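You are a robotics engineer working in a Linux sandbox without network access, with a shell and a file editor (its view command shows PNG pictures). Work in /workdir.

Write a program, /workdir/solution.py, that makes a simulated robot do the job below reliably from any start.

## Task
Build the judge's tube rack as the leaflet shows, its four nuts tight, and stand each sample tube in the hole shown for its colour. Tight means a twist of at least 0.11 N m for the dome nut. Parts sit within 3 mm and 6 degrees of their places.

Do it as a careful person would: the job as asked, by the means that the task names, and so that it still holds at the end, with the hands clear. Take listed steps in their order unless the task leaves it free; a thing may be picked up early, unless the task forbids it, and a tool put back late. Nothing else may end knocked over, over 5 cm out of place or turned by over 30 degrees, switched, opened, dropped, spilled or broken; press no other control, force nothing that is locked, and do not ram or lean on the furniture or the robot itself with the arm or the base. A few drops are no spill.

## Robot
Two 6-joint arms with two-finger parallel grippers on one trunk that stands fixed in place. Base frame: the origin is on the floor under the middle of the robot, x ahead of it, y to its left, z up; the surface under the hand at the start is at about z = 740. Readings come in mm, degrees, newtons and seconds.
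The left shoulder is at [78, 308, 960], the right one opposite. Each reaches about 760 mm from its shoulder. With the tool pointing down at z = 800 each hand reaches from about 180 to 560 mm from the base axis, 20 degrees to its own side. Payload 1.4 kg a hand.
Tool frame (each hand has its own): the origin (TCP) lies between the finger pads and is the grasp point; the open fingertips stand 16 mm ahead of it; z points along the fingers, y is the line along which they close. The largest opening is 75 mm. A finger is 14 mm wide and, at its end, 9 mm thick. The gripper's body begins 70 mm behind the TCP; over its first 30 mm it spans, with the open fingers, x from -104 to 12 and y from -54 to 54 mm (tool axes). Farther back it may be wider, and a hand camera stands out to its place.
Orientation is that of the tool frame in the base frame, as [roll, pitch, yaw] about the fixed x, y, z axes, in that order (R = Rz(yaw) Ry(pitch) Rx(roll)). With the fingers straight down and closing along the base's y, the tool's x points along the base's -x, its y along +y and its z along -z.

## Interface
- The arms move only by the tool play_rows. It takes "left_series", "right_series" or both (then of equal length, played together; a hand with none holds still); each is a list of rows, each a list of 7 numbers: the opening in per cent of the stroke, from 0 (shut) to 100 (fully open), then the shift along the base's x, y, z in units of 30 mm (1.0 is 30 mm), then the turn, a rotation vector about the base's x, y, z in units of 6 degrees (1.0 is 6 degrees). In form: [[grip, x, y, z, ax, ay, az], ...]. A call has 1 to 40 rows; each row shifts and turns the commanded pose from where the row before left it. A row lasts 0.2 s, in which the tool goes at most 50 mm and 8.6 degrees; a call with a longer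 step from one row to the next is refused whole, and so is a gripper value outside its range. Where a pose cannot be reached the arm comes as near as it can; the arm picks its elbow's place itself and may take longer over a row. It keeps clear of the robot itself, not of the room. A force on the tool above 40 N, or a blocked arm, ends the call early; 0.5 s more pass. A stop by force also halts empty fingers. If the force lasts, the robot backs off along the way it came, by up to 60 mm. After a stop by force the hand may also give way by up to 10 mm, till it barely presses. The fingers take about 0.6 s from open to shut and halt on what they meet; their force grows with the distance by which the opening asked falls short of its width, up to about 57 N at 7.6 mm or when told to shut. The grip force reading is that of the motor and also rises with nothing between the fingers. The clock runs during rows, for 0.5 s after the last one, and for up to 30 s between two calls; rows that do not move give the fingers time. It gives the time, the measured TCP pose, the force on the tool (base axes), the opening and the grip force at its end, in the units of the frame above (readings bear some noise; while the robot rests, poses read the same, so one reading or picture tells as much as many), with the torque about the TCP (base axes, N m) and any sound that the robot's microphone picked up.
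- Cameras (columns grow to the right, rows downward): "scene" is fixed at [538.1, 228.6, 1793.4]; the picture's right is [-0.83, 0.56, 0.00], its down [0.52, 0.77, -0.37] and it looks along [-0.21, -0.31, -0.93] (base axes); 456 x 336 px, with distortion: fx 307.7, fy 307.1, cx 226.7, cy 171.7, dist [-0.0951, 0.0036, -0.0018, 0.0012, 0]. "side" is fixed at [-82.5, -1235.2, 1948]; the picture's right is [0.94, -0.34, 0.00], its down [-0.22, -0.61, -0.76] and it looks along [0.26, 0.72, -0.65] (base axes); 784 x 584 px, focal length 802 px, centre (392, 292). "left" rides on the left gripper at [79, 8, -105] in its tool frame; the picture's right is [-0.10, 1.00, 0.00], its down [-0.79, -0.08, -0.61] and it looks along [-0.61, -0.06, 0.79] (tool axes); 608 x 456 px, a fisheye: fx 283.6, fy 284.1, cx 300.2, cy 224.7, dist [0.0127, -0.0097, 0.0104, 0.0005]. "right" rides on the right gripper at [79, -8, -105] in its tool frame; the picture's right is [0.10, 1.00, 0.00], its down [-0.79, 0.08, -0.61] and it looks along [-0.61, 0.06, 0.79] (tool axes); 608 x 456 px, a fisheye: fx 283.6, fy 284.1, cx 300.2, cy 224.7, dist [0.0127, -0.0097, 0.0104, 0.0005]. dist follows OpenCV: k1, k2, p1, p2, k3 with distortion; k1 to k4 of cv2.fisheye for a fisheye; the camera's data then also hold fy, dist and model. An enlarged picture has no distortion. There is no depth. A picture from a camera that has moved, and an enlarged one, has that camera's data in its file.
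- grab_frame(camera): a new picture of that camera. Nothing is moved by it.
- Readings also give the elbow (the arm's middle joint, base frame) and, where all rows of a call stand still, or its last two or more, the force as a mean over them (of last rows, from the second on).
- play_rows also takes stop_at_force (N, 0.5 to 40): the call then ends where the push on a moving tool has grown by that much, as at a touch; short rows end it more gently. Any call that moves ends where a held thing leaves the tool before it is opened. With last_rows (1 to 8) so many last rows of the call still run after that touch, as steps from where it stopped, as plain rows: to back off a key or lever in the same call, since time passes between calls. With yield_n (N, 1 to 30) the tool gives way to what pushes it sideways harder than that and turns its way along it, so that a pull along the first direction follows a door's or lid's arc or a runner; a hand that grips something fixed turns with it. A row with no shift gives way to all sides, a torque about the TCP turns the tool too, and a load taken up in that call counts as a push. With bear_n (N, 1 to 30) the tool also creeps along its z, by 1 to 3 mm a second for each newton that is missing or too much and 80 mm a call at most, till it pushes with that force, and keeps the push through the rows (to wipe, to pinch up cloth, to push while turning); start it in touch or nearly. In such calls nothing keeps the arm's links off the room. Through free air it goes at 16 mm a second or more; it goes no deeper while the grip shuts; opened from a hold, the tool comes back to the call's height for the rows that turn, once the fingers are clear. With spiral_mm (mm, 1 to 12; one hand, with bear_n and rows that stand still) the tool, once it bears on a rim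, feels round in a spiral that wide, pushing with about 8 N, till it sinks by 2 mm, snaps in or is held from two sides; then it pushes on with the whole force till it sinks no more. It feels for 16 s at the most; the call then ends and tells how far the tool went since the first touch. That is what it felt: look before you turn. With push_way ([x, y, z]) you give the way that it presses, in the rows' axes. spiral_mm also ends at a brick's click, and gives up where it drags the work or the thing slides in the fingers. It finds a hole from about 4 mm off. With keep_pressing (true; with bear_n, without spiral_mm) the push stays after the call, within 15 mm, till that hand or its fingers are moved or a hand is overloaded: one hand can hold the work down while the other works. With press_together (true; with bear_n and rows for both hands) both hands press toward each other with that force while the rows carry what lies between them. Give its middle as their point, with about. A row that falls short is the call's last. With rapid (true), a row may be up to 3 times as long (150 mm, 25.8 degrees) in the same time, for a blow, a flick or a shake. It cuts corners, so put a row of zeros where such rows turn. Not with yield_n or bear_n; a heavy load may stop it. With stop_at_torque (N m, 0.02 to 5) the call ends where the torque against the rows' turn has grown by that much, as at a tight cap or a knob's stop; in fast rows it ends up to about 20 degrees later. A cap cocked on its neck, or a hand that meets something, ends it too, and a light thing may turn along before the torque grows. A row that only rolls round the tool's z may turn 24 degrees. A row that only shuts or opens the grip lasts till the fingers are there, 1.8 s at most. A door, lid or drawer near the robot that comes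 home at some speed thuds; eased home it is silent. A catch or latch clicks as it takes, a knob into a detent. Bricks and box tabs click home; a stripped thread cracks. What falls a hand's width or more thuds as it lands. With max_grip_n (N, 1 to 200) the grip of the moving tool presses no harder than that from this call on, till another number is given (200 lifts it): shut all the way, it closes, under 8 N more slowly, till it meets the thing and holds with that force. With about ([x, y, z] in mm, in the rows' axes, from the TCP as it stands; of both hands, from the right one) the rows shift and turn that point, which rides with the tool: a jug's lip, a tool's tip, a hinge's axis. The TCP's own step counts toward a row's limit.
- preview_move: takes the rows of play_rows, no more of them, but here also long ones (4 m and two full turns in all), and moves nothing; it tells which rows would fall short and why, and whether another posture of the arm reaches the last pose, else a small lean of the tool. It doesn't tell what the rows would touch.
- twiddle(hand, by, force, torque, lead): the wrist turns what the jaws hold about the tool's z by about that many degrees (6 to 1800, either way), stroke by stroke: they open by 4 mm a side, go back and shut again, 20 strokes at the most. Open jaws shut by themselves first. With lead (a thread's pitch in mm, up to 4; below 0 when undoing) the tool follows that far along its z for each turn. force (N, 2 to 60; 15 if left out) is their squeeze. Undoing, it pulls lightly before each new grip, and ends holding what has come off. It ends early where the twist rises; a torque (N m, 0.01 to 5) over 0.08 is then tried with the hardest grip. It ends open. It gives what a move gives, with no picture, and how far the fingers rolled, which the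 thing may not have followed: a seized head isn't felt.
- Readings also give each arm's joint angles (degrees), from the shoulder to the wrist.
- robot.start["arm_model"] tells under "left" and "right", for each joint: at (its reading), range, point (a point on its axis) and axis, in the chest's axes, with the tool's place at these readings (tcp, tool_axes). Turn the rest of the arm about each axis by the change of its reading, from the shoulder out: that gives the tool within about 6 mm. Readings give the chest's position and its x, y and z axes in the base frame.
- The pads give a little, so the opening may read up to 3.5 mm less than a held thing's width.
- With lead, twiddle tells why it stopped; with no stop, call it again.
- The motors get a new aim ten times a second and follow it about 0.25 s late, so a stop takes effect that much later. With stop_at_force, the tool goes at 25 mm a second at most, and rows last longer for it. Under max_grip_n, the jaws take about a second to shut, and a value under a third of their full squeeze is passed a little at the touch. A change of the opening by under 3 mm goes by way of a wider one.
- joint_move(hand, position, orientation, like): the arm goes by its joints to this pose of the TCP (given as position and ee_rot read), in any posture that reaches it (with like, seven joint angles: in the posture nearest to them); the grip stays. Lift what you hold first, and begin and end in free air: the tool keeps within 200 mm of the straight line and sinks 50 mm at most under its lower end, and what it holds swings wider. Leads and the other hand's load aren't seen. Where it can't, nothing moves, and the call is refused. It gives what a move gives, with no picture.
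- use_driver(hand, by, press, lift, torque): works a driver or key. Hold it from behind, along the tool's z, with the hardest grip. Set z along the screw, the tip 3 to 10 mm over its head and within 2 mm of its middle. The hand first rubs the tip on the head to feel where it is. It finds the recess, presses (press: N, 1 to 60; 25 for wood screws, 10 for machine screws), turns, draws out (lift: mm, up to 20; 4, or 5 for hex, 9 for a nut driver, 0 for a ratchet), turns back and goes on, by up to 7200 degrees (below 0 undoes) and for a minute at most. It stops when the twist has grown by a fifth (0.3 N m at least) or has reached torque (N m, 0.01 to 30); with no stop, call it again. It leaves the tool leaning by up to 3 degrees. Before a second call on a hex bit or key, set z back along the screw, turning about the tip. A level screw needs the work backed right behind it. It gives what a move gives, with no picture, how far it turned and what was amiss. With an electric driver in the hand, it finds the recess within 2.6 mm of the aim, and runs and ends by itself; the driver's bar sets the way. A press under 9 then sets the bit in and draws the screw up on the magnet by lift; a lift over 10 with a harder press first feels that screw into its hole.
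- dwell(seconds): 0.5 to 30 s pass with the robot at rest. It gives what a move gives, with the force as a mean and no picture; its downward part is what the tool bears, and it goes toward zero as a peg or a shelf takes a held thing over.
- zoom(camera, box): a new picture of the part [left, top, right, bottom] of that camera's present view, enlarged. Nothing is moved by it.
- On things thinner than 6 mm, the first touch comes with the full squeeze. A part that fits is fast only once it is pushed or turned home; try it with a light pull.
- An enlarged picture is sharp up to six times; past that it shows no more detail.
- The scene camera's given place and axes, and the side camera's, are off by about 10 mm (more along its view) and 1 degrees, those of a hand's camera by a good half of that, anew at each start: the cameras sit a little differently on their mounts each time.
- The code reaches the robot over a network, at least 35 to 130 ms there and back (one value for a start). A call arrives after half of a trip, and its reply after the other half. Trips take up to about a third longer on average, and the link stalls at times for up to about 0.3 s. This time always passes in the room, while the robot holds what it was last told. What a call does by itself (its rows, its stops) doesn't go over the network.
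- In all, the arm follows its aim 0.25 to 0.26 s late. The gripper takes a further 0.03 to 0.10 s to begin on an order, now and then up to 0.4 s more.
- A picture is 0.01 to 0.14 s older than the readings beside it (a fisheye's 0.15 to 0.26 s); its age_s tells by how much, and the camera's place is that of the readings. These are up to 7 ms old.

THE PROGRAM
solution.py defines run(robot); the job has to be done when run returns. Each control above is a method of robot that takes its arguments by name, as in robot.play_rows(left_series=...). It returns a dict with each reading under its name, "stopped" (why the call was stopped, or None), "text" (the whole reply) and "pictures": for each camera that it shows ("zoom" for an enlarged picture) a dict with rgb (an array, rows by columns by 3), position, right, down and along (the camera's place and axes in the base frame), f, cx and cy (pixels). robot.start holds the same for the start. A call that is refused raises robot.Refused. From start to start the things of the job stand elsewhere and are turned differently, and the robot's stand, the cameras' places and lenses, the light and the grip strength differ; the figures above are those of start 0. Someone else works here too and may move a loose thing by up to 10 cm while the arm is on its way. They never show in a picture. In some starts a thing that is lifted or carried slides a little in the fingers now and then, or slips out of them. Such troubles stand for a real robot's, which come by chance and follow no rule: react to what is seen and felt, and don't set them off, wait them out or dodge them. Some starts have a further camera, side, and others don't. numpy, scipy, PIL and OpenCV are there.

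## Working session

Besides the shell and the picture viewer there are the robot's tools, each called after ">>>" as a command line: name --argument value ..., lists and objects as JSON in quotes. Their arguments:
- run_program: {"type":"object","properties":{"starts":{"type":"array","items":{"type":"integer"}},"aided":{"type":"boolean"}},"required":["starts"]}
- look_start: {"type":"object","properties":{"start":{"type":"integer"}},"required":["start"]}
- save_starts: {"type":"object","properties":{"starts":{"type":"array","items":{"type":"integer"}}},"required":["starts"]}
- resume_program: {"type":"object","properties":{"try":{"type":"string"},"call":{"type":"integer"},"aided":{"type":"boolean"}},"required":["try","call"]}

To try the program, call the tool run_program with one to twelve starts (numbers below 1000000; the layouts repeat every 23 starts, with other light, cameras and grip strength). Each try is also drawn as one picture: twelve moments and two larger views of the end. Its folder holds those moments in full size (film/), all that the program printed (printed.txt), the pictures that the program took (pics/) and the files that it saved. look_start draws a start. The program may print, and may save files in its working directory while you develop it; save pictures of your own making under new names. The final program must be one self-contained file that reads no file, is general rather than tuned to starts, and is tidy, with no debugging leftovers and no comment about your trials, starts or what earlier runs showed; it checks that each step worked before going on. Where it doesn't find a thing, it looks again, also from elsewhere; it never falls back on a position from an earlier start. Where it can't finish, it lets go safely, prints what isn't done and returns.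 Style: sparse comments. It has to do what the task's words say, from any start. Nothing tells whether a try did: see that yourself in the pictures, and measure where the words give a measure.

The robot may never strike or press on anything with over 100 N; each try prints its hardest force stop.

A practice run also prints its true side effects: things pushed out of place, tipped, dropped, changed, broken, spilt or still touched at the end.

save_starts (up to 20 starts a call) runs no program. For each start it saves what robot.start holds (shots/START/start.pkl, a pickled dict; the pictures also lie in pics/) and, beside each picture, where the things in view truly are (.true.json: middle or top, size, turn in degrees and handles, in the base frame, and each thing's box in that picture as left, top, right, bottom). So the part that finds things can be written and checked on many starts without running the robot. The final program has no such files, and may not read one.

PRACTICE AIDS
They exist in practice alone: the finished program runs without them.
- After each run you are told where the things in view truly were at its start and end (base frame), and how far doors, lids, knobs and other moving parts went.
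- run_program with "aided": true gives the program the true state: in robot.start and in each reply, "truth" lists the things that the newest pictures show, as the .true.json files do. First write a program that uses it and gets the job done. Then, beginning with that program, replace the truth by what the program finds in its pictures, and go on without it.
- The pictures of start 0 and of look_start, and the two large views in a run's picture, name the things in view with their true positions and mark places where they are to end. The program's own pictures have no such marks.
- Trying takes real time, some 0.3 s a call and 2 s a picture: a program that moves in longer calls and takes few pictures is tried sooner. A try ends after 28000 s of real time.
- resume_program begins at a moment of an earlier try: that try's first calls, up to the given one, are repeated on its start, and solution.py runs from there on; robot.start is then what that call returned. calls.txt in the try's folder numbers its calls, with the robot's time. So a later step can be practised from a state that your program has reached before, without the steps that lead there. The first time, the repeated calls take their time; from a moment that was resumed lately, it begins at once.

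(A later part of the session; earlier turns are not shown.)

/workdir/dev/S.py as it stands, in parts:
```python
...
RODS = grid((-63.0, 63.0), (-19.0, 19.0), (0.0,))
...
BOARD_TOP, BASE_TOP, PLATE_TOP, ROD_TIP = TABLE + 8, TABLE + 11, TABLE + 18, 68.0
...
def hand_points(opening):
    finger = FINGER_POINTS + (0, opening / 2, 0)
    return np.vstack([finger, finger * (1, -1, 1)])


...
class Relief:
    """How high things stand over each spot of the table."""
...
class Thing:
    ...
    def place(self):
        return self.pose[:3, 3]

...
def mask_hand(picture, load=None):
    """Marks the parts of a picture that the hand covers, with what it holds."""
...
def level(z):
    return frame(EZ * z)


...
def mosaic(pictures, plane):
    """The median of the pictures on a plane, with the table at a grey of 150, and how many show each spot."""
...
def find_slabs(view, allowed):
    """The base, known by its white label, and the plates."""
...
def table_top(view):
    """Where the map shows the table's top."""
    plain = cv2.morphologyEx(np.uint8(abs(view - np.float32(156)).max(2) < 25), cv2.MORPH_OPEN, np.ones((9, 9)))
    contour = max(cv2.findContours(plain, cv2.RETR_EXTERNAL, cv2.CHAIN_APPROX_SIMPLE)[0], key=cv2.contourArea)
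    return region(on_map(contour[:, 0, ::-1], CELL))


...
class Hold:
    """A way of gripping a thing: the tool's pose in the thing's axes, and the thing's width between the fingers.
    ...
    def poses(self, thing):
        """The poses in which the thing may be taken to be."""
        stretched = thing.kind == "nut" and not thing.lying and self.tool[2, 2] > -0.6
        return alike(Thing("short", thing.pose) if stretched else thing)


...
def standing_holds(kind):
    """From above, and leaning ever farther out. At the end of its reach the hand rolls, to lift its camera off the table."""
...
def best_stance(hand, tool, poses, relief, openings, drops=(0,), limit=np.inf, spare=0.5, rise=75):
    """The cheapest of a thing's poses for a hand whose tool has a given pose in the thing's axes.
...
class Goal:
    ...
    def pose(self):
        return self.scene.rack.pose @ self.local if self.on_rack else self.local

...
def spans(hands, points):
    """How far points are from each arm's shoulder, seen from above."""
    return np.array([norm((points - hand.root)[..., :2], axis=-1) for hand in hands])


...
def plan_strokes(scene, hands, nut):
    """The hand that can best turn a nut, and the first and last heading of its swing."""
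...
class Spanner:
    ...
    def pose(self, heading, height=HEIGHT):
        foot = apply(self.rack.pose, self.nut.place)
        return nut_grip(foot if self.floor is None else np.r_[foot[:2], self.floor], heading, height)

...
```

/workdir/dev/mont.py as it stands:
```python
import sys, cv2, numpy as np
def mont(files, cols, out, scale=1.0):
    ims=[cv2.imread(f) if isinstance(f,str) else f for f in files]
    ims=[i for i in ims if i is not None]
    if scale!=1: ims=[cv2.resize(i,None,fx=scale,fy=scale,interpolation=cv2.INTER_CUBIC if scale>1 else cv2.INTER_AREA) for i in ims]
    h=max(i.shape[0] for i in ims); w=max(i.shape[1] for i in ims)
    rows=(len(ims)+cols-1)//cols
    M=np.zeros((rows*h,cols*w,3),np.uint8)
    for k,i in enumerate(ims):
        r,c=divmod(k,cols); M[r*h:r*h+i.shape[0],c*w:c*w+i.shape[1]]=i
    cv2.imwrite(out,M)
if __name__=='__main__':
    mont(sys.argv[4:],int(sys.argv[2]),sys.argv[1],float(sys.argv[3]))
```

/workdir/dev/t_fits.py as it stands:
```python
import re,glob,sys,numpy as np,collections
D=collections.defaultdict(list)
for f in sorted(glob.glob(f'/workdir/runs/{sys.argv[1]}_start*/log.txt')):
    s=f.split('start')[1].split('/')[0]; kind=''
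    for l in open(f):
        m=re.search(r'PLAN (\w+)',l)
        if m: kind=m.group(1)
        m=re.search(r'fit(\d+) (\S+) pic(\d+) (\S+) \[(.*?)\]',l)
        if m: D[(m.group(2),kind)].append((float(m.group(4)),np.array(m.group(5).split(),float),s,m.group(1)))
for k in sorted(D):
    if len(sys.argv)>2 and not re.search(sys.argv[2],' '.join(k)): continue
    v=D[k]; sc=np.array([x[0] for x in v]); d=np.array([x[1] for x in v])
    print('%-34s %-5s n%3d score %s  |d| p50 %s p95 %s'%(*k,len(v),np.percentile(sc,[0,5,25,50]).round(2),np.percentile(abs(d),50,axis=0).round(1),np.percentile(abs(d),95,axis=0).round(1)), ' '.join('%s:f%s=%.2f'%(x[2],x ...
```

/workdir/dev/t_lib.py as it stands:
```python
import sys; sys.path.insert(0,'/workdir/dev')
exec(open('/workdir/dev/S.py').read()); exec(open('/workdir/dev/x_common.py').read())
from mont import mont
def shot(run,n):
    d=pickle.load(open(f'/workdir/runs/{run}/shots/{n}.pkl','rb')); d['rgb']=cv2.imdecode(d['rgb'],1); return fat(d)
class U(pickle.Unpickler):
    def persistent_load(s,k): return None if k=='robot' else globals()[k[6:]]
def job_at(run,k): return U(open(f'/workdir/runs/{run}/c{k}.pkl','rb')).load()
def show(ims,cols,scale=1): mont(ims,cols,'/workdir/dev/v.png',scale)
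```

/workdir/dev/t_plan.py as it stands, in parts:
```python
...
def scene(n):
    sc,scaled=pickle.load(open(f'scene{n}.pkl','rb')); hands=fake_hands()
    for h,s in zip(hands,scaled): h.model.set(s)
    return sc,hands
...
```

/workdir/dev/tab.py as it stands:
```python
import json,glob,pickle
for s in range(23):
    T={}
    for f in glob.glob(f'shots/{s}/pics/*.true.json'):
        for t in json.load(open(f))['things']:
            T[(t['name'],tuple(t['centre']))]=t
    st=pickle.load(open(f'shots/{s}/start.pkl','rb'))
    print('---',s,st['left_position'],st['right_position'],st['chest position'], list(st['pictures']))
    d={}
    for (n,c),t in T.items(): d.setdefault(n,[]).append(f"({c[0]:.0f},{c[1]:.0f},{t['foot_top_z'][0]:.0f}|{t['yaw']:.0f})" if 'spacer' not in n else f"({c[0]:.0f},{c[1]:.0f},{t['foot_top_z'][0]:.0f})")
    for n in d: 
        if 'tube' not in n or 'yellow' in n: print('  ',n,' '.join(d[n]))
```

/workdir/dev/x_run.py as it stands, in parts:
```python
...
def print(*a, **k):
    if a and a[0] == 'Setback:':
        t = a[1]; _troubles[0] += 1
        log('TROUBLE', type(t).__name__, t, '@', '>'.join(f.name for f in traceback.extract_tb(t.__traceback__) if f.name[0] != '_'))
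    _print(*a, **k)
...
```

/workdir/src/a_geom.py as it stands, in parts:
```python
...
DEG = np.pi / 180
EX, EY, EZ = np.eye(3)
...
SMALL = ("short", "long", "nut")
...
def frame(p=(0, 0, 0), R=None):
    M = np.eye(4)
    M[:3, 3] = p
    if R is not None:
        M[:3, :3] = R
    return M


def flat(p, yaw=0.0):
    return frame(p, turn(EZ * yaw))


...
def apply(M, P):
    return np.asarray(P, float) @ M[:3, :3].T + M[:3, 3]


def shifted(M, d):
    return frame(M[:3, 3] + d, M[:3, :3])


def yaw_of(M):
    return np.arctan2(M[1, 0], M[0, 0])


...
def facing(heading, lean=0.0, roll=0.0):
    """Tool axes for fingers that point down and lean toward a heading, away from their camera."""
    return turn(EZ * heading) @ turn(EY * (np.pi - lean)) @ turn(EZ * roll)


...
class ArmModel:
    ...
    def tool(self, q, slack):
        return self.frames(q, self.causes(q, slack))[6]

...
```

```bash
cd /workdir; cat src/f_find.py
```

```text
# ---------------------------------------------------------------- finding things

CELL = 1.5
MAP_SHAPE = round(np.ptp(MAP_X) / CELL), round(np.ptp(MAP_Y) / CELL)
HUES = {"red": 0, "yellow": 50, "green": 112, "blue": 222}


def mosaic(pictures, plane):
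    """The median of the pictures on a plane, with the table at a grey of 150, and how many show each spot."""
    layers, count = np.empty((len(pictures), *MAP_SHAPE, 3), np.uint8), np.zeros(MAP_SHAPE, int)
    for layer, picture in zip(layers, pictures):
        view, shown = overhead(picture, plane, CELL)
        layer[:] = cv2.multiply(view, (*150 / table_colour(picture), 0))
        layer[~shown] = 255
        count += shown
    layers.sort(0, kind="stable")
    return np.take_along_axis(layers, np.maximum(count - 1, 0)[None, ..., None] // 2, 0)[0] * (count > 0)[..., None], count


def map_values(view, points):
    return sample(view, ((np.asarray(points)[None, :, :2] - (MAP_X[0], MAP_Y[0])) / CELL - 0.5)[..., ::-1])[0]


def peaks(score, least, distance):
    """Yields the places of a map's peaks, the highest first."""
    score = score.copy()
    while score.max() > least:
        i, j = np.unravel_index(score.argmax(), score.shape)
        yield on_map((i, j), CELL), score[i, j]
        cv2.circle(score, (int(j), int(i)), round(distance / CELL), float(least), -1)


def find_board(view):
    for pose, length, width in rectangles(cork_coloured(view), CELL, BOARD_TOP):
        if abs(length - 200) < 25 and abs(width - 150) < 25:
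            return Thing("board", flat(pose[:3, 3], wrap(yaw_of(pose) + 90 * DEG, np.pi)))
    return None


def find_slabs(view, allowed):
    """The base, known by its white label, and the plates."""
    dark = np.clip((110 - view.max(2).astype(np.float32)) / 50, 0, 1) * allowed
    offsets = grid(*[np.arange(-60, 61) * CELL] * 2, (0,))
    scores, angles, slabs = np.zeros(MAP_SHAPE, np.float32), np.zeros(MAP_SHAPE), []
    for angle in np.arange(0, 180, 5) * DEG:
        x, y, _ = abs(offsets @ turn(EZ * angle)).T
        inside, around = (x < 72) & (y < 27), (x < 88) & (y < 43) & ((x > 78) | (y > 33))
        score = cv2.filter2D(dark, -1, np.float32(inside / inside.sum() - around / around.sum()).reshape(121, 121))
        angles[score > scores] = angle
        scores = np.maximum(score, scores)
    for place, _ in itertools.islice(peaks(scores, 0.6, 62), 3):
        pose = flat((*place, BASE_TOP), angles[tuple(np.int32(np.round((place - on_map((0, 0), CELL)) / CELL)))])
        label = grid(np.arange(-26, 27, 2), np.arange(-41, -31), (0,))
        whites = [np.percentile(map_values(view, apply(pose, label * s)).min(1), 60) for s in (1, -1)]
        slabs.append((max(whites), pose @ flat((0, 0, 0), np.pi * np.argmax(whites))))
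    return [Thing("base", pose) if white > 165 else Thing("plate", shifted(pose, EZ * (PLATE_TOP - BASE_TOP)))
            for white, pose in slabs]


def colour_maps(view):
    """For each cap colour, how surely each pixel has it."""
    hue, saturation, value = np.moveaxis(cv2.cvtColor(view.astype(np.float32), cv2.COLOR_RGB2HSV), 2, 0)
    strong = np.clip((saturation - 0.28) / 0.17, 0, 1) * (value > 45)
    return {name: strong * (abs(wrap(hue - HUES[name], 360)) < (10 if name == "yellow" else 15 if name == "red" else 35))
            for name in HUES}


def colour_scores(view):
    return {colour: cv2.GaussianBlur(likeness, (0, 0), 3.5 / CELL) - cv2.GaussianBlur(likeness, (0, 0), 14 / CELL)
            for colour, likeness in colour_maps(view).items()}


def find_leaflet(view):
    """The middle of the leaflet's foot, with x pointing away from the robot."""
    red, green, blue = cv2.split(cv2.blur(view.astype(np.float32), (3, 3)))
    cream = np.clip((red - (green + blue) / 2 - 2) / 5, 0, 1) * (red < 1.25 * blue) * (green > 115)
    offsets = grid(np.arange(-45, 46) * CELL, np.arange(-145, 146) * CELL, (0,))
    best = (0.25, None)
    for angle in np.arange(-16, 17, 2) * DEG:
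        x, y, _ = (offsets @ turn(EZ * angle)).T
        kernel = np.sign(x) * (abs(x) < 15) * (abs(y) < 212)
        score = cv2.filter2D(cream, -1, np.float32(kernel / np.sum(kernel > 0)).reshape(91, 291), borderType=cv2.BORDER_CONSTANT)
        score[:round(340 / CELL)] = 0
        for place, strength in itertools.islice(peaks(score, best[0], 1), 1):
            best = (strength, flat((*place, TABLE), angle))
    return best[1]


def read_map(pictures, leaflet):
    """The colour that the leaflet shows for each hole, or None."""
    plane = leaflet @ frame(R=turn(-EY * 66 * DEG)) @ frame((-200, 0, 0))
    scores = colour_scores(mosaic(pictures, plane)[0])
    dots = grid(np.arange(230, 285, 2), np.arange(-170, -60, 2), (0,))[:, None] + HOLES[:, [1, 0, 2]] * (1, -1, 0)
    values = np.array([map_values(score, dots.reshape(-1, 3)).reshape(-1, 6) for score in scores.values()])
    values = values[:, values.max(0).sum(1).argmax()]
    return [list(scores)[k] for k in values.argmax(0)] if values.max(0).min() > 0.25 else None


def best_views(pictures, point, count, size=14):
    around = point + grid((-size, size), (-size, size), (0, 2 * size))
    showing = [p for p in pictures if p.shows(p.project(around)).all()]
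    return sorted(showing, key=lambda p: norm(p.pose[:3, 3] - point))[:count]


def vote(pictures, pose, outline, reach):
    """Shifts an outline over the ground to where the pictures together bear it out best. Returns how well, and there."""
    if not pictures:
        return 0.0, pose
    shifts, total = grid(*[np.arange(-reach, reach + 0.1, 1.25)] * 2, (0,)), []
    for picture in pictures:
        rows = seen_from(picture, pose, outline)
        uv, normals = lay_over(picture, pose, rows)
        middle = apply(pose, rows[:, :3].mean(0))
        moved = uv + (picture.project(middle + shifts) - picture.project(middle))[:, None]
        blur = 0.8 if picture.lens is not None else max(1, round(0.4 * picture.scale(middle)))
        scores = agreement(picture.slopes(blur), moved, normals, rows[:, 9]).mean(1)
        total.append((scores + cv2.dilate(scores.reshape(round(len(shifts) ** 0.5), -1), np.ones((3, 3))).ravel()) / 2)
    total = np.sort(total, 0)[len(total) // 4:].mean(0)
    return total.max(), shifted(pose, shifts[total.argmax()])


def find_tubes(pictures, leaflet):
    """Upright tubes, the surest first."""
    view, count = mosaic(pictures, level(TABLE + 116))
    tubes = []
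    for colour, score in colour_scores(view).items():
        for place, strength in peaks(score * (count > 1), 0.4, 20):
            tube = Thing("tube", frame((*place, TABLE + 6)))
            views = [tube.channel(p) for p in best_views(pictures, tube.place + EZ * 95, 6)]
            if views and apply(inv(leaflet), tube.place)[0] < 0:
                tube.colour = colour
                tube.score, tube.pose = vote(views, tube.pose, tube.outline, 4)
                tubes.append(tube)
    return sorted(tubes, key=lambda tube: -tube.score)


def resting_poses(kind, lying):
    """The ways in which a small part can rest on the ground at the origin."""
    if not lying:
        return [flat((0, 0, 0), a * DEG) for a in (range(0, 60, 15) if kind == "nut" else (0,))]
    length, radius = SIZES[kind]
    side = frame((-length / 2, 0, radius), turn(EY * 90 * DEG) @ turn(EZ * 30 * DEG * (kind == "nut")))
    return [flat((0, 0, 0), a * DEG) @ side for a in range(0, 180 if kind in ("short", "long") else 360, 10 if kind == "long" else 20)]


def guesses(pictures, place, reach, lying):
    """For each kind of small part, how well it would explain the pictures of a place, and in which pose."""
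    return {kind: best_of(vote(pictures, shifted(pose, place), OUTLINES[kind], reach) for pose in resting_poses(kind, lying))
            for kind in SMALL}


def dark_spots(view, allowed):
    grey = cv2.GaussianBlur(view.mean(2, dtype=np.float32), (0, 0), 1.0)
    around = cv2.morphologyEx(grey, cv2.MORPH_CLOSE, cv2.getStructuringElement(cv2.MORPH_ELLIPSE, (17, 17)))
    return list(itertools.islice(peaks(cv2.GaussianBlur((around - grey) * allowed, (0, 0), 2.2), 7, 13), 60))


def region(points):
    cells = (np.asarray(points)[:, :2] - (MAP_X[0], MAP_Y[0])) / CELL - 0.5
    return cv2.fillConvexPoly(np.zeros(MAP_SHAPE, np.uint8), cv2.convexHull(np.int32(np.round(cells[:, ::-1]))), 1) > 0


def corners(pose, x, y):
    return apply(pose, grid((-x, x), (-y, y), (0,)))


def table_top(view):
    """Where the map shows the table's top."""
    plain = cv2.morphologyEx(np.uint8(abs(view - np.float32(156)).max(2) < 25), cv2.MORPH_OPEN, np.ones((9, 9)))
    contour = max(cv2.findContours(plain, cv2.RETR_EXTERNAL, cv2.CHAIN_APPROX_SIMPLE)[0], key=cv2.contourArea)
    return region(on_map(contour[:, 0, ::-1], CELL))


def best_guess(guessed):
    """The kind that some guesses point to. A short spacer's outline also fits the foot of the other parts."""
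    if guessed["long"][0] > max(0.44, guessed["short"][0] - 0.12):
        return "long"
    return "nut" if guessed["nut"][0] > guessed["short"][0] - 0.035 else "short"


def covered(pictures, covers):
    """Copies of the pictures in which things, given by their corners, are marked as hiding the ground."""
    pictures = [copy.copy(picture) for picture in pictures]
    for picture, points in itertools.product(pictures, covers):
        if apply(inv(picture.pose), points)[:, 2].max() > 0:
            picture.hide(points)
    return pictures


def find_parts(pictures, z, bare, black=False):
    """What may be spacers and nuts on a ground at a height, where it is bare."""
    view, count = mosaic(pictures, level(z + 1))
    view[count == 0] = 130
    parts = []
    for spot, strength in dark_spots(255 - view if black else view, bare & (count > 0)):
        place = np.r_[spot, z]
        views = best_views(pictures, place, 7, 4)
        if not views or any(norm(part.place - place) < 17 and part.score > 0.6 for part in parts):
            continue
        if vote(views[:4], frame(place), OUTLINES["short"], 5)[0] + strength / 200 > 0.45:
            guessed = guesses(views, place, 5, False)
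            part = Thing(best_guess(guessed), guessed[best_guess(guessed)][1])
            part.score = guessed[part.kind][0] + min(strength, 45) / 150 - 0.2 / len(views) - 0.25 * black
            parts.append(part)
    return parts
```

```bash
cd /workdir; for s in 72 75 79 82 83 77 80 91; do echo $s $(grep -h "no hand can turn" -B1 runs/035_start$s/log.txt | grep STEP | head -1) $(grep -c "PLAN nut" runs/035_start$s/log.txt); done
cat > dev/t_lv.py <<'E'
from t_lib import *
import glob,re
for s in (72,75,79,82,83,77,80,91):
    run=f'035_start{s}'
    ks=sorted(int(re.findall(r'c(\d+)\.pkl',f)[0]) for f in glob.glob(f'/workdir/runs/{run}/c*.pkl'))
    job=job_at(run,ks[-1]); r=job.scene.rack
    print(s,ks[-1],r.pose[:3,3].round(1),'tilt',(r.pose[2,:2]/DEG).round(2),[(p.kind[0],p.tight) for p in r.parts if p.kind=='nut'])
    for h in job.hands: h.shunned=[]
    for lvl in (0,1):
        if lvl: r.pose=flat((*r.place[:2],BASE_TOP),yaw_of(r.pose))
        out=[]
        for seat in RODS+EZ*60:
            part=next((p for p in r.parts if p.kind=='nut' and norm(p.place-seat)<1),None) or Thing('nut',frame(seat))
            h,a,b=plan_strokes(job.scene,job.hands,part); out.append('%s%.0f'%(h.name[0] if h else 'X',(a-b)/DEG))
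        print('  ',lvl,out)
E
cd dev; time python3 t_lv.py
```

```text
72 772 STEP 18 calls 486 parts 11 wall 1444 1
75 1308 STEP 27 calls 750 parts 12 wall 2817 2
79 1034 STEP 21 calls 592 parts 11 wall 1812 1
82 904 STEP 20 calls 590 parts 11 wall 1794 1
83 1334 STEP 26 calls 758 parts 12 wall 2692 3
77 14
80 20
91 30
72 27 [ 360.6 -114.3  750.7] tilt [-0.29  0.13] [('n', False)]
   0 ['r180', 'r180', 'X0', 'X0']
   1 ['r180', 'r180', 'r180', 'r180']
75 35 [409.3 -40.2 750.2] tilt [-0.23 -0.18] [('n', np.True_), ('n', False)]
   0 ['X0', 'X0', 'X0', 'X0']
   1 ['X0', 'r180', 'r180', 'l180']
79 30 [406.2  -8.3 748.9] tilt [0.47 0.44] [('n', False)]
   0 ['X0', 'X0', 'X0', 'X0']
   1 ['l180', 'l180', 'r180', 'r180']
82 29 [ 380.3 -108.9  749.5] tilt [0.14 0.77] [('n', False)]
   0 ['X0', 'X0', 'X0', 'X0']
   1 ['r180', 'r180', 'r180', 'r180']
83 35 [ 327.5 -128.1  750.2] tilt [-0.54 -0.59] [('n', np.True_), ('n', False)]
   0 ['r180', 'r180', 'X0', 'X0']
   1 ['r180', 'r180', 'r160', 'r180']
77 29 [341.2  48.7 748.2] tilt [-0.45  0.55] []
   0 ['X0', 'X0', 'X0', 'X0']
   1 ['l180', 'l180', 'r180', 'l180']
80 37 [364.6 -62.9 747. ] tilt [-0.72 -0.63] [('n', np.True_)]
   0 ['X0', 'X0', 'X0', 'X0']
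   1 ['r180', 'r180', 'r180', 'l180']
91 54 [319.8  11.  751. ] tilt [0. 0.] [('n', np.True_), ('n', np.True_), ('n', np.True_)]
   0 ['l180', 'l180', 'r100', 'l180']
   1 ['l180', 'l180', 'r100', 'l180']
real	0m13.590s
user	0m12.040s
sys	0m0.477s
```

```bash
cd /workdir; sed -n '/^def locate/,$p' src/b_vision.py; sed -n '/^def tube_outline/,/^def /p;/^def spacer_outline/,/^def /p;/^def nut_outline/,/^def /p' src/b_vision.py; grep -n "^def \|^class \|^[A-Z_]* =" src/b_vision.py src/a_geom.py | cut -c1-150; cat dev/t_tube.py
```

```text
def locate(picture, poses, outline, reach, spread, expected=None):
    """Fits an outline from the best of some poses that may be off by up to reach. Returns its support and pose."""
    blur = max(1.2, round(0.35 * picture.scale(poses[0][:3, 3]), 1), reach * picture.scale(poses[0][:3, 3]) / 30)
    pose = slide(picture, poses, outline, reach, blur)[0]
    pose = fit(picture, pose, outline, spread, 2.5 * blur, expected)[0]
    score, share = support(picture, pose, outline, 1.0 if picture.lens is not None else 1.5)
    return score * min(1, share / 0.25), pose
def spacer_outline(camera, length):
    rows = [side_edges(camera, np.zeros(3), 6, 1, length - 1, 0, length / 9)]
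    for z, end_shows in ((0, camera[2] < -10), (length, camera[2] > length + 10)):
        rim = circle_edge(EZ * z, 5.6 if end_shows else 6, 24)
        rows += [rim, circle_edge(EZ * z, -3.8, 14)] if end_shows else [rim[faces_camera(rim, camera)]]
    return np.vstack(rows)


def nut_outline(camera):
def nut_outline(camera):
    corners = np.array([turn(EZ * a * DEG)[:, 0] for a in range(0, 360, 60)]) * 8.6
    outs = unit(corners + np.roll(corners, -1, 0))
    shows, rows = outs @ camera > 7.5, []
    for i, (a, b) in enumerate(zip(corners, np.roll(corners, -1, 0))):
        rows += [line_edge(a + EZ * z, b + EZ * z, outs[i], 0, 1.8)
                 for z, end_shows in ((0, camera[2] < 0), (10.2, camera[2] > 10.2)) if end_shows or shows[i]]
        if shows[i] or shows[i - 1]:
            rows.append(line_edge(a + EZ, a + EZ * 9.2, unit(a), 0, 2.5))
    rows, centre = np.vstack(rows), EZ * 11.6
    rays, to_dome = unit(camera - rows[:, :3]), centre - rows[:, :3]
    rows = rows[(np.sum(to_dome * rays, 1) < 0) | (norm(cross(to_dome, rays), axis=1) > 6.9)]
    dome = ball_edge(camera, centre, 6.9, 30)
    return np.vstack([rows, dome[dome[:, 2] > 10.7]])


def finger_outline(opening):
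src/b_vision.py:5:def sample(image, uv):
src/b_vision.py:12:def camera_pose(data):
src/b_vision.py:17:class Picture:
src/b_vision.py:98:def edge(points, along, outward, sign=0):
src/b_vision.py:105:def line_edge(a, b, outward, sign=0, spacing=3.0):
src/b_vision.py:111:def circle_edge(centre, radius, count, sign=0):
src/b_vision.py:117:def faces_camera(rows, camera):
src/b_vision.py:121:def rectangle_edge(x, y, z, sign, spacing=3.0):
src/b_vision.py:126:def side_edges(camera, centre, radius, low, high, sign=0, spacing=1.5):
src/b_vision.py:137:def ball_edge(camera, centre, radius, count):
src/b_vision.py:146:RODS = grid((-63.0, 63.0), (-19.0, 19.0), (0.0,))
src/b_vision.py:147:HOLES = grid((-32.0, 0.0, 32.0), (-14.5, 14.5), (0.0,))
src/b_vision.py:148:PEGS = grid((-50.0, 0.0), (-75.0, -25.0, 25.0, 75.0), (0.0,))
src/b_vision.py:150:SLAB = rectangle_edge(74, 29, 0, 1)
src/b_vision.py:151:HOLE_RIMS = np.vstack([circle_edge(centre, -9, 12, 1) for centre in HOLES])
src/b_vision.py:152:FINGER = np.array([(8.47, 15.64, -35.65), (7.72, 6.88, -12.58), (6.69, 2.73, 16.08), (5.68, 0.22, 16.47),
src/b_vision.py:156:def board_outline(camera):
src/b_vision.py:160:def cap_outline(camera):
src/b_vision.py:168:def slab_outline(camera, thickness=4, rims=SLAB):
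src/b_vision.py:174:def plate_outline(camera):
src/b_vision.py:178:def glossy_plate_outline(camera):
src/b_vision.py:186:def label_outline(camera):
src/b_vision.py:193:def tip_outline(camera):
src/b_vision.py:199:def spacer_outline(camera, length):
src/b_vision.py:207:def nut_outline(camera):
src/b_vision.py:223:def finger_outline(opening):
src/b_vision.py:232:def moved_outline(outline, M):
src/b_vision.py:241:OUTLINES = {"board": board_outline, "slab": slab_outline, "plate": glossy_plate_outline, "nut": nut_outline,
src/b_vision.py:248:def lay_over(picture, pose, rows):
src/b_vision.py:256:def seen_from(picture, pose, outline):
src/b_vision.py:260:def agreement(slopes, uv, normals, signs):
src/b_vision.py:267:def support(picture, pose, outline, blur=1.0):
src/b_vision.py:278:def slide(picture, poses, outline, reach, blur):
src/b_vision.py:296:def find_edges(picture, uv, normals, signs, window):
src/b_vision.py:313:def fit(picture, pose, outline, spread, window, expected=None):
src/b_vision.py:340:def locate(picture, poses, outline, reach, spread, expected=None):
src/a_geom.py:14:DEG = np.pi / 180
src/a_geom.py:16:TABLE = 740.0
src/a_geom.py:18:SIZES = {"short": (14, 6), "long": (38, 6), "nut": (19, 7.5), "tube": (112, 8.3)}
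src/a_geom.py:19:SMALL = ("short", "long", "nut")
src/a_geom.py:20:COUNTS = {"base": 1, "plate": 2, "short": 4, "long": 4, "nut": 4, "tube": 6}
src/a_geom.py:25:def turn(vector):
src/a_geom.py:29:def turn_vector(R):
src/a_geom.py:33:def frame(p=(0, 0, 0), R=None):
src/a_geom.py:41:def flat(p, yaw=0.0):
src/a_geom.py:45:def step(x):
src/a_geom.py:49:def unstep(M):
src/a_geom.py:53:def apply(M, P):
src/a_geom.py:57:def shifted(M, d):
src/a_geom.py:61:def yaw_of(M):
src/a_geom.py:65:def wrap(a, period=2 * np.pi):
src/a_geom.py:69:def unit(v):
src/a_geom.py:73:def cross(a, b):
src/a_geom.py:78:def adjoint(M):
src/a_geom.py:85:def facing(heading, lean=0.0, roll=0.0):
src/a_geom.py:90:def best_of(options):
src/a_geom.py:94:def grid(*axes):
src/a_geom.py:100:LINKS = np.array([(0, 0, 0), (20, 0, 0), (0, 0, 264), (-60, 0, 245), (0, 0, 74), (0, 0, 35)], float)
src/a_geom.py:101:AXES = (2, 1, 1, 1, 0, 2)
src/a_geom.py:102:TCP = np.array([44, 0, 131.3])
src/a_geom.py:103:LOWER = np.array([-140, -88, 2, -88, -88, -118]) * DEG
src/a_geom.py:104:UPPER = np.array([140, 118, 175, 88, 88, 118]) * DEG
src/a_geom.py:105:STRAIGHT = np.arctan2(60, 245)
src/a_geom.py:106:LINK_WEIGHTS = np.array([0, 1.4, 1.0, 0.45, 0.4, 0.7]) * 9.81e-3
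src/a_geom.py:107:LINK_CENTRES = np.array([(0, 0, 0), (0, 0, 132), (-50, 0, 125), (-10, 0, 55), (0, 0, 10), (10, 0, 45)], float)
src/a_geom.py:110:def chain(root, q, flaws=None):
src/a_geom.py:119:def joints_for(root, M):
src/a_geom.py:135:def gravity_torques(frames):
src/a_geom.py:141:class ArmModel:
src/a_geom.py:211:def joint_room(q):
from t_lib import *
ims=[]
def tube_outline(camera):
    foot = ball_edge(camera, EZ * 8, 8, 36)
    rims = [circle_edge(EZ * z, r, 24) for z, r in ((99, 8.5), (112, 8))]
    return np.vstack([side_edges(camera, np.zeros(3), 8, 8, 96, 0, 5), foot[foot[:, 2] < 8]]
                     + [rim[faces_camera(rim, camera) != ((camera[2] > 112) == (rim[0, 2] == 112))] for rim in rims])
def search(p,held):
    grip=frame(held[:3,:3].T@(EZ*11-held[:3,3])); o=moved_outline(tube_outline,inv(grip))
    near=max((locate(p,[p.tool@held@grip],o,2,(1.5,1.5,1.5,2,2,1)) for _ in (0,)),key=lambda f:f[0])
    far=max((locate(p,[p.tool@frame(EZ*11,turn(EY*a*DEG))@frame(-EZ*11)@held@grip],o,7,(1.5,1.5,1.5,2,2,1)) for a in (0,-4,4,-9,9,-15,15)),key=lambda f:f[0])
    return [(f[0],inv(p.tool)@f[1]@inv(grip)) for f in (near,far)]
for s,n,lean in ((47,103,12),(47,107,0),(47,111,12),(47,115,12),(47,119,0),(47,123,0),(51,101,0),(51,105,12),(51,109,12),(51,113,0),(51,117,12),(51,121,0)):
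    hold=[h for h in standing_holds('tube') if abs(np.degrees(np.arcsin(-h.tool[2,0]))-lean)<1][0]
    p=mask_hand(shot(f'032_start{s}',n-1)); held=inv(hold.tool); line=f'{s} {n}'
    for wrong in (np.eye(4),frame(EZ*11,turn(EY*7*DEG))@frame(-EZ*11),frame(EZ*-4)):
        r=search(p,wrong@held)
        line+=' | '+' '.join('%.2f(%4.1f %4.1f %4.1f)'%(sc,*(hold.tool@h)[:3,3]) for sc,h in r)
        if wrong[0,0]==1 and wrong[2,3]==0: ims.append(draw(p,[(p.tool@r[0][1],tube_outline)],3)[220:220+600,900-200:900+200])
    print(line)
show(ims[:12],6,0.75)
```

```bash
cd /workdir; cat > dev/t_reach.py <<'E'
from t_lib import *
job=job_at('035_start73',4); hand=job.hands[0]; sc=job.scene
for t in sc.loose:
    if t.kind in SMALL: print(t.kind,t.place.round(),spans(job.hands,t.place).round())
for h in job.hands: h.shunned=[]
rel=Relief()
for hand in job.hands:
  for hold in standing_holds('short'):
    if hold.tool[2,2]<-0.7 or hold.tool[2,1]<-0.01: continue
    best=0
    for r in range(690,790,2):
        t=Thing('short',frame(np.r_[hand.root[:2],740]+(r*np.cos(0.3),-hand.side*r*np.sin(0.3),0)))
        if best_stance(hand,hold.tool,hold.poses(t),rel,[20]).pose is not None: best=r
    print(hand.name,'lean %.1f'%np.degrees(np.arccos(-hold.tool[2,2])),'roll %.0f'%np.degrees(np.arcsin(hold.tool[2,1])),'pad z',apply(hold.tool,EZ*13.5).round(1),best)
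E
cd dev; python3 t_reach.py; cd ..; grep -n "PLAN\|TROUBLE\|SURVEY" runs/035_start73/log.txt | cut -c1-220 | head -20; python3 dev/tab.py 2>/dev/null | head -5
```

```text
long [496.  36. 740.] [509. 550.]
long [546.  66. 740.] [540. 609.]
long [522. 200. 748.] [473. 681.]
short [503. 149. 748.] [468. 630.]
short [473. -40. 740.] [535. 488.]
long [680. 215. 740.] [626. 806.]
short [544. 394. 740.] [493. 846.]
nut [420.  36. 740.] [446. 492.]
short [772. 106. 740.] [738. 819.]
nut [434. -48. 740.] [511. 451.]
nut [409. 206. 740.] [362. 615.]
left lean 46.0 roll 0 pad z [1.8 0.  9.6] 0
left lean 54.0 roll 0 pad z [2.  0.  9.9] 710
left lean 57.0 roll 0 pad z [ 0.4  0.  13.5] 722
left lean 58.0 roll 17 pad z [ 0.   0.  11.8] 728
left lean 60.0 roll 23 pad z [ 0.   0.  13.2] 734
left lean 61.5 roll 28 pad z [ 0.   0.  14.2] 738
left lean 63.0 roll 32 pad z [ 0.   0.  14.9] 744
left lean 64.3 roll 35 pad z [ 0.   0.  15.5] 748
left lean 66.5 roll 40 pad z [ 0.   0.  16.2] 752
right lean 46.0 roll 0 pad z [1.8 0.  9.6] 0
right lean 54.0 roll 0 pad z [2.  0.  9.9] 710
right lean 57.0 roll 0 pad z [ 0.4  0.  13.5] 722
right lean 58.0 roll 17 pad z [ 0.   0.  11.8] 0
right lean 60.0 roll 23 pad z [ 0.   0.  13.2] 0
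right lean 61.5 roll 28 pad z [ 0.   0.  14.2] 0
right lean 63.0 roll 32 pad z [ 0.   0.  14.9] 0
right lean 64.3 roll 35 pad z [ 0.   0.  15.5] 0
right lean 66.5 roll 40 pad z [ 0.   0.  16.2] 0
35:   95 SURVEY [0] (True, array([ 447., -156.,  751.]), 95) ['blue', 'blue', 'green', 'green', 'yellow', 'red'] p100(620,-65) p100(710,-68) t84(620,-269) t80(627,-314) t77(568,-278) t74(579,-324) t62(587,-370) t55(636,-
65:  162 PLAN short   [473. -40. 740.] right lean 0  cost 0.9 -> rack [-63. -19.   0.] drop 0
97:  223 PLAN short   [544. 394. 740.] left lean 25  cost 2.2 -> rack [ 63. -19.   0.] drop 30
131:  271 PLAN short   [503. 149. 748.] right lean 36  cost 3.3 -> rack [-63.  19.   0.] drop 0
170:  327 PLAN long   [680. 215. 740.] left lean 36  cost 1.1 ->  [415. 120. 740.] drop 0
196:  366 PLAN short   [772. 106. 740.] left lean 63 rough cost 14.5 ->  [415.  75. 740.] drop 6
211:  388 TROUBLE Trouble the fingers missed the short @ work>advance>move>pick
215:  390 PLAN short   [773. 107. 740.] left lean 63 rough cost 15.7 ->  [415.  75. 740.] drop 6
221:  396 PLAN short   [779. 102. 740.] left lean 64 rough cost 17.6 ->  [415.  75. 740.] drop 0
228:  406 TROUBLE Trouble a pose is out of reach @ work>advance>move>pick>reach_for>trim>onward>joints
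232:  408 PLAN short   [781. 104. 740.] left lean 67 rough cost 18.9 ->  [415.  75. 740.] drop 0
277:  480 TROUBLE Lost no short is to be had @ work>advance>search_for
315:  585 SURVEY [62] (np.True_, array([ 447., -158.,  751.]), 95) ['blue', 'blue', 'green', 'green', 'yellow', 'red'] p100(617,-65) p100(710,-68) t84(620,-269) t75(579,-324) t73(587,-369) t71(628,-314) t63(570,-279) t49
318:  585 TROUBLE Lost no short is to be had @ work>advance>search_for
351:  698 SURVEY [90] (np.True_, array([ 447., -155.,  751.]), 95) ['blue', 'blue', 'green', 'green', 'yellow', 'red'] p100(620,-65) p100(711,-68) t83(620,-269) t83(628,-314) t79(568,-278) t65(578,-324) t53(586,-369) t47
376:  764 TROUBLE Lost no short is to be had @ work>advance>search_for
412:  865 SURVEY [120] (np.True_, array([ 448., -156.,  751.]), 95) ['blue', 'blue', 'green', 'green', 'yellow', 'red'] p100(618,-65) p100(710,-68) t84(619,-269) t79(579,-324) t76(570,-278) t66(628,-314) t64(587,-369) t5
415:  865 TROUBLE Lost no short is to be had @ work>advance>search_for
450:  977 SURVEY [146] (np.True_, array([ 446., -156.,  751.]), 95) ['blue', 'blue', 'green', 'green', 'yellow', 'red'] t85(618,-269) t77(628,-314) t74(570,-278) t68(578,-324) t67(589,-369) t59(636,-359) l88(523,201) s79
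465: 1014 TROUBLE Lost no short is to be had @ work>advance>search_for
--- 0 [291.7, 415.1, 973.6] [298.9, -258.0, 1011.5] [0.1, -0.0, 960.1] ['scene', 'right', 'left', 'side']
   rack base (318,-94,740|54)
   short spacer (239,337,740) (445,308,740) (469,249,748) (281,55,740)
   long spacer (251,13,740) (265,93,740) (401,233,748) (582,71,740)
   holed acrylic plate (454,-120,754|-99) (543,-134,754|-99)
```

```bash
cd /workdir; cat > dev/t_roll.py <<'E'
from t_lib import *
job=job_at('035_start73',4); hand=job.hands[0]; hand.shunned=[]; rel=Relief()
def contacts(tool,L,err=0):
    P=np.array([(6*np.cos(a)+err,6*np.sin(a),z) for a in np.arange(0,6.283,0.03) for z in np.linspace(0,L,57)])
    T=apply(inv(tool),P); back=np.interp(T[:,2],(-56,-15,0,16),(-104,-58,-44,-6.5))
    ok=(T[:,2]<16)&(T[:,0]<7)&(T[:,0]>back)
    if not ok.any(): return 'none'
    T,P=T[ok],P[ok]; i,j=T[:,1].argmax(),T[:,1].argmin()
    d=P[i]-P[j]
    # how far behind the diameter each contact lies
    mid=(P[i]+P[j])[:2]/2
    return 'w%.1f z%.0f/%.0f off%.1f'%(T[i,1]-T[j,1],P[i,2],P[j,2],norm(mid))
for gap in (8,6):
 for lean,roll in ((58,20),(60,27),(61.5,32),(63,36),(64.3,40),(66.5,45)):
  for pad in (13.5,10.5,8):
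    axes=facing(0,lean*DEG,roll*DEG); height=0.3-((hand_points(12+gap)-EZ*pad)@axes[2]).min()
    hold=Hold(EZ*height,axes,12,0,pad=pad); best=0
    for r in range(716,770,2):
        t=Thing('short',frame(np.r_[hand.root[:2],740]+(r*np.cos(0.3),-r*np.sin(0.3),0)))
        if best_stance(hand,hold.tool,hold.poses(t),rel,[12+gap]).pose is not None: best=r
    print(gap,lean,roll,pad,best,'|',' | '.join(contacts(shifted(hold.tool,EZ*dz),14,e) for e,dz in ((0,0),(2,0),(0,1.5))))
E
cd dev; python3 t_roll.py; grep -n "PLAN short" ../runs/032_start50/log.txt | cut -c1-150;  sed -n 196,212p ../runs/035_start73/log.txt | cut -c1-170
```

```text
8 58 20 13.5 728 | w14.5 z14/3 off0.9 | w13.6 z14/5 off1.0 | w14.1 z14/4 off0.9
8 58 20 10.5 724 | w14.8 z14/2 off0.3 | w14.6 z14/3 off1.4 | w14.4 z14/4 off0.3
8 58 20 8 722 | w14.4 z14/4 off0.6 | w14.8 z14/2 off2.4 | w14.0 z14/5 off0.6
8 60 27 13.5 734 | w15.1 z14/3 off0.9 | w14.0 z14/4 off1.1 | w14.5 z14/4 off0.9
8 60 27 10.5 730 | w15.4 z14/3 off0.3 | w15.3 z14/3 off1.5 | w14.8 z14/4 off0.3
8 60 27 8 728 | w15.0 z14/3 off0.9 | w15.4 z14/3 off2.4 | w14.4 z14/5 off0.9
8 61.5 32 13.5 738 | w15.5 z14/3 off0.9 | w14.2 z14/4 off1.1 | w14.8 z14/4 off0.9
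8 61.5 32 10.5 736 | w15.9 z14/2 off0.4 | w15.7 z14/3 off1.5 | w15.2 z14/4 off0.4
8 61.5 32 8 734 | w15.5 z14/3 off0.7 | w15.9 z14/2 off2.5 | w14.8 z14/5 off0.7
8 63 36 13.5 744 | w15.8 z14/3 off0.8 | w14.3 z14/4 off1.2 | w15.0 z14/4 off1.0
8 63 36 10.5 740 | w16.2 z14/2 off0.2 | w16.0 z14/3 off1.5 | w15.4 z14/4 off0.2
8 63 36 8 738 | w15.8 z14/3 off0.7 | w16.3 z14/2 off2.6 | w15.0 z14/4 off0.7
8 64.3 40 13.5 748 | w16.1 z14/3 off0.8 | w14.5 z14/4 off1.4 | w15.2 z14/4 off1.1
8 64.3 40 10.5 744 | w16.7 z14/2 off0.3 | w16.5 z14/2 off1.5 | w15.8 z14/4 off0.3
8 64.3 40 8 742 | w16.3 z14/2 off0.9 | w16.8 z14/2 off2.6 | w15.5 z14/4 off0.9
8 66.5 45 13.5 752 | w16.7 z14/2 off1.0 | w14.9 z14/3 off1.4 | w15.7 z14/4 off1.4
8 66.5 45 10.5 750 | w17.5 z14/1 off0.4 | w17.2 z14/2 off1.6 | w16.5 z14/2 off0.4
8 66.5 45 8 748 | w17.2 z14/1 off1.2 | w17.5 z14/1 off2.5 | w16.2 z14/2 off1.4
6 58 20 13.5 728 | w14.6 z14/2 off0.9 | w13.7 z14/4 off1.0 | w14.1 z14/4 off0.9
6 58 20 10.5 724 | w14.9 z14/2 off0.3 | w14.7 z14/2 off1.4 | w14.4 z14/4 off0.3
6 58 20 8 722 | w14.5 z14/3 off0.5 | w14.9 z14/2 off2.3 | w14.1 z14/5 off0.5
6 60 27 13.5 734 | w15.2 z14/3 off0.9 | w14.2 z14/4 off1.0 | w14.6 z14/4 off0.9
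6 60 27 10.5 730 | w15.6 z14/2 off0.4 | w15.4 z14/2 off1.4 | w15.0 z14/4 off0.4
6 60 27 8 728 | w15.2 z14/3 off0.6 | w15.6 z14/2 off2.5 | w14.6 z14/5 off0.6
6 61.5 32 13.5 738 | w15.8 z14/2 off0.9 | w14.5 z14/4 off1.1 | w15.1 z14/4 off0.9
6 61.5 32 10.5 736 | w16.1 z14/2 off0.3 | w15.9 z14/2 off1.5 | w15.4 z14/4 off0.3
6 61.5 32 8 734 | w15.7 z14/2 off1.0 | w16.1 z14/2 off2.3 | w15.0 z14/4 off1.0
6 63 36 13.5 744 | w16.1 z14/2 off0.8 | w14.7 z14/4 off1.1 | w15.3 z14/4 off0.8
6 63 36 10.5 740 | w16.6 z14/2 off0.4 | w16.3 z14/2 off1.5 | w15.8 z14/3 off0.4
6 63 36 8 738 | w16.1 z14/2 off0.9 | w16.6 z14/2 off2.5 | w15.3 z14/4 off0.9
6 64.3 40 13.5 748 | w16.5 z14/2 off0.9 | w14.9 z14/3 off1.3 | w15.6 z14/4 off1.1
6 64.3 40 10.5 744 | w17.1 z14/1 off0.4 | w16.8 z14/2 off1.5 | w16.3 z14/3 off0.4
6 64.3 40 8 742 | w16.7 z14/2 off1.1 | w17.1 z14/1 off2.5 | w15.8 z14/3 off1.1
6 66.5 45 13.5 752 | w17.3 z14/1 off0.9 | w15.3 z14/3 off1.4 | w16.2 z14/3 off1.2
6 66.5 45 10.5 750 | w18.0 z14/0 off0.4 | w17.5 z14/1 off1.6 | w17.0 z14/2 off0.4
6 66.5 45 8 748 | w17.6 z14/0 off1.1 | w18.0 z14/0 off2.5 | w16.6 z14/2 off1.1
40:   98 PLAN short   [470. -39. 740.] right lean 12  cost 1.0 -> rack [-63. -19.   0.] drop 0
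69:  167 PLAN short   [539. 394. 740.] left lean 25  cost 1.7 -> rack [ 63. -19.   0.] drop 15
107:  222 PLAN short   [498. 152. 748.] right lean 36  cost 3.4 -> rack [-63.  19.   0.] drop 0
140:  274 PLAN short   [767. 110. 740.] left lean 67 rough cost 17.0 ->  [415. 120. 740.] drop 0
170:  321 PLAN short   [775. 109. 741.] left lean 63 rough cost 14.3 ->  [415.   0. 740.] drop 0
192:  357 PLAN short   [419.  10. 739.] left lean 25  cost 1.2 -> rack [63. 19.  0.] drop 0
  366 PLAN short   [772. 106. 740.] left lean 63 rough cost 14.5 ->  [415.  75. 740.] drop 6
  374    l go.travel [759.9 110.4 819.9] lag [-1.5 -1.1 -1.1] F [ 3. -1.  0.] M 0.04 0.1 0.0 yaw 93 op 20.0 
  374    l pick.reach_for [760.2 109.7 822.6] lag [-1.6 -1.1 -1.2] F [4. 0. 1.] M 0.0 0.1 0.04 yaw 93 op 20.0 
  376  fit026 examine.examine_part pic49 0.76 [-0.6  0.2  0.5  0.   0.  -0.1] 76 30 36
  376    l glide.line [761.1 111.6 821.1] lag [-0.8 -1.4 -0.4] F [-1. -1. -0.] M 0.03 0.04 0.05 yaw 92 op 20.0 
  378    l glide.line [762.4 112.1 782.2] lag [ 0.4 -0.9 -1.2] F [ 5. -1.  0.] M -0.03 0.02 0.05 yaw 92 op 20.0 
  379  fit027 reach_for.examine_again pic50 0.76 [ 0.8  0.5  0.  -0.  -0.  -0. ] 
  379    l onward.line [760.5 113.7 780.2] lag [-1.8 -0.5 -4.1] F [-4.  1. -1.] M 0.01 0.01 0.05 yaw 92 op 20.0 
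  380    l onward.line [763.  112.8 784.6] lag [-1.4 -1.2 -2.9] F [ 3. -1. -2.] M -0.04 0.0 0.0 yaw 92 op 20.0 
  381    l onward.line [762.7 113.2 784.8] lag [-1.4 -1.4 -1.9] F [ 0. -0. -0.] M 0.0 0.02 -0.01 yaw 92 op 20.0 
  383    l onward.line [763.9 115.1 762.8] lag [-0.2  0.2 -0.5] F [ 6. -2. -0.] M 0.02 0.13 0.05 yaw 91 op 20.0 
  384    l onward.line [762.7 113.2 762.3] lag [-0.4 -0.5  0.3] F [-10.   3.   4.] M -0.02 -0.06 0.02 yaw 92 op 20.0 
  385    l onward.line [762.8 114.  761.9] lag [-0.2 -0.1  2.8] F [-5.  2.  3.] M 0.01 0.0 -0.06 yaw 92 op 20.0 
  387    l pick.fingers [761.3 114.6 757.7] lag [-1.8  0.1 -1.3] F [-6.  2.  0.] M 0.0 -0.05 -0.01 yaw 92 op 0.2 
  388    l pick.fingers [764.4 115.  761.8] lag [1.3 0.6 2.7] F [-3.  1.  2.] M 0.01 -0.07 -0.01 yaw 91 op 19.9 
  388 TROUBLE Trouble the fingers missed the short @ work>advance>move>pick
  390    l glide.line [764.4 114.9 790.3] lag [ 0.1 -0.2 -1.5] F [12. -3. -3.] M 0.05 0.06 -0.01 yaw 91 op 19.9 
```

```bash
cd /workdir; python3 dev/t_fits.py 035 examine_again | cut -c1-220 | head -20; python3 dev/t_fits.py 032 examine_again | cut -c1-220 | head; grep -h SURVEY runs/035_start*/log.txt | awk '{n=gsub(/ p100/,"&"); print $1,$3,n}' | tr '\n' ';'; sed -n '/^class Thing/,/^def lay_over/p' src/*.py | head -70
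```

```text
hover.examine_again                plate n 25 score [0.38 0.44 0.63 0.77]  |d| p50 [0.6 0.7 0.9 0.1 0.1 0.1] p95 [1.4 1.5 2.2 0.2 0.3 0.2] 91:f034=0.38 77:f028=0.43 80:f064=0.46
reach_for.examine_again            base  n  8 score [0.85 0.85 0.86 0.86]  |d| p50 [0.4 0.5 0.4 0.1 0.1 0. ] p95 [0.8 1.3 0.6 0.2 0.2 0.2] 
reach_for.examine_again            long  n 52 score [0.62 0.7  0.77 0.8 ]  |d| p50 [0.5 0.6 0.3 0.1 0.1 0. ] p95 [1.3 1.9 1.5 0.2 0.2 0.1] 
reach_for.examine_again            nut   n 95 score [0.37 0.6  0.71 0.75]  |d| p50 [0.5 0.5 1.1 0.  0.  0. ] p95 [1.2 1.9 2.9 0.1 0.1 0.1] 83:f072=0.37 86:f100=0.38 80:f068=0.49
reach_for.examine_again            plate n 21 score [0.7  0.71 0.8  0.84]  |d| p50 [0.3 0.7 0.5 0.1 0.1 0.1] p95 [1.4 2.1 1.2 0.2 0.2 0.2] 
reach_for.examine_again            short n 53 score [0.07 0.71 0.76 0.8 ]  |d| p50 [0.4 0.5 0.5 0.  0.1 0. ] p95 [1.6 1.5 1.1 0.1 0.1 0. ] 75:f011=0.07
94 [0] 2;95 [0] 2;585 [62] 2;698 [90] 2;865 [120] 2;977 [146] 0;1111 [176] 2;100 [0] 2;294 [30] 2;1251 [132] 0;1471 [170] 0;93 [0] 2;405 [44] 2;1091 [129] 0;98 [0] 2;100 [0] 2;403 [42] 2;569 [74] 2;95 [0] 2;99 [0] 2;512 [54] 2;696 [93] 1;879 [124] 2;1027 [153] 2;1193 [188] 2;92 [0] 2;95 [0] 2;354 [39] 2;1242 [134] 0;96 [0] 2;726 [82] 1;979 [123] 1;1148 [155] 1;1330 [186] 1;1832 [242] 0;93 [0] 2;1563 [121] 0;1764 [155] 0;2377 [218] 0;class Thing:
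    def __init__(self, kind, pose):
        self.kind, self.pose = kind, pose
        self.colour, self.score = None, 1.0
        self.examined = self.tight = False
        self.turns, self.mishaps = 0.0, 0

    @property
    def place(self):
        return self.pose[:3, 3]

    @property
    def lying(self):
        return abs(self.pose[2, 2]) < 0.5

    @property
    def body(self):
        """Points on its surface, in its own axes."""
        if self.kind in SIZES:
            length, radius = SIZES[self.kind]
            return np.vstack([circle_edge(EZ * z, radius, 10)[:, :3] for z in np.linspace(0, length, length // 14 + 2)])
        return box_points((-74, -29, -4 if self.kind == "plate" else -11), (74, 29, 0), 12)

    @property
    def points(self):
        return apply(self.pose, self.body)

    @property
    def middle(self):
        return self.points.mean(0)

    @property
    def outline(self):
        return OUTLINES[self.kind]

    def channel(self, picture):
        return picture.in_colour() if self.kind in ("board", "tube") else picture


def mask_hand(picture, load=None):
    """Marks the parts of a picture that the hand covers, with what it holds."""
    for s in (1, -1):
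        finger = (FINGER_POINTS[::5] + (0, picture.opening / 2 - 1.5, 0)) * (1, s, 1)
        picture.hide(apply(picture.tool, finger))
    picture.hide(apply(picture.tool, box_points((-104, -54, -100), (16, 54, -62), 20)))
    if load is not None:
        picture.hide(apply(picture.tool, load))
    return picture


def replace_camera(picture):
    """Puts a picture where the arm's present model says that it was taken."""
    picture.tool = picture.hand.model.frames(picture.q, picture.causes)[6]
    picture.pose = picture.tool @ picture.hand.model.mount


def level(z):
    return frame(EZ * z)


def overhead(picture, plane, cell):
    """A picture laid onto a plane as a map (rows along x, columns along y), and where it shows that plane."""
    coarse = apply(plane, grid(np.arange(*MAP_X, 6) + 3, np.arange(*MAP_Y, 6) + 3, (0,))).reshape(np.ptp(MAP_X) // 6, -1, 3)
    uv = np.dstack([picture.project(coarse), norm(coarse - picture.pose[:3, 3], axis=2)]).astype(np.float32)
    uv = cv2.resize(uv, None, fx=6 / cell, fy=6 / cell)
    shown = cv2.remap(picture.free, uv[..., :2], None, cv2.INTER_NEAREST) & (uv[..., 2] < 560)
    return cv2.remap(picture.rgb, uv[..., :2], None, cv2.INTER_LINEAR), shown > 0


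def on_map(cells, cell):
```

```bash
cd /workdir; cat > dev/t_sv.py <<'E'
from t_lib import *
import glob,re
run=sys.argv[1]; first=int(sys.argv[2]); k=int(sys.argv[3])
job=job_at(run,k); sc=job.scene
pics=[]
for n in range(first,first+28):
    try: p=shot(run,n)
    except Exception as e: print(n,e); break
    if p.lens is None: break
    pics.append(p)
print(len(pics))
pics=[mask_hand(p) for p in pics]
view,count=mosaic(pics,level(750)); allowed=table_top(view)&(count>1)
print([(s.kind,s.place.round()) for s in find_slabs(view,allowed)])
v=view.copy(); v[~allowed]//=2
cv2.imwrite('/workdir/dev/v.png',v[::-1,::-1,::-1])
E
cd dev; grep -n "STEP\|SURVEY" ../runs/035_start73/log.txt | tail -5 | cut -c1-100; python3 t_sv.py 035_start73 146 19
```

```text
462: 1014 STEP 35 calls 542 parts 3 wall 1739
464: 1014 STEP 36 calls 542 parts 3 wall 1741
468: 1019 STEP 37 calls 543 parts 3 wall 1746
500: 1111 SURVEY [176] (np.True_, array([ 448., -157.,  751.]), 95) ['blue', 'blue', 'green', 'green
502: 1111 STEP 38 calls 600 parts 3 wall 1905
28
[]
```

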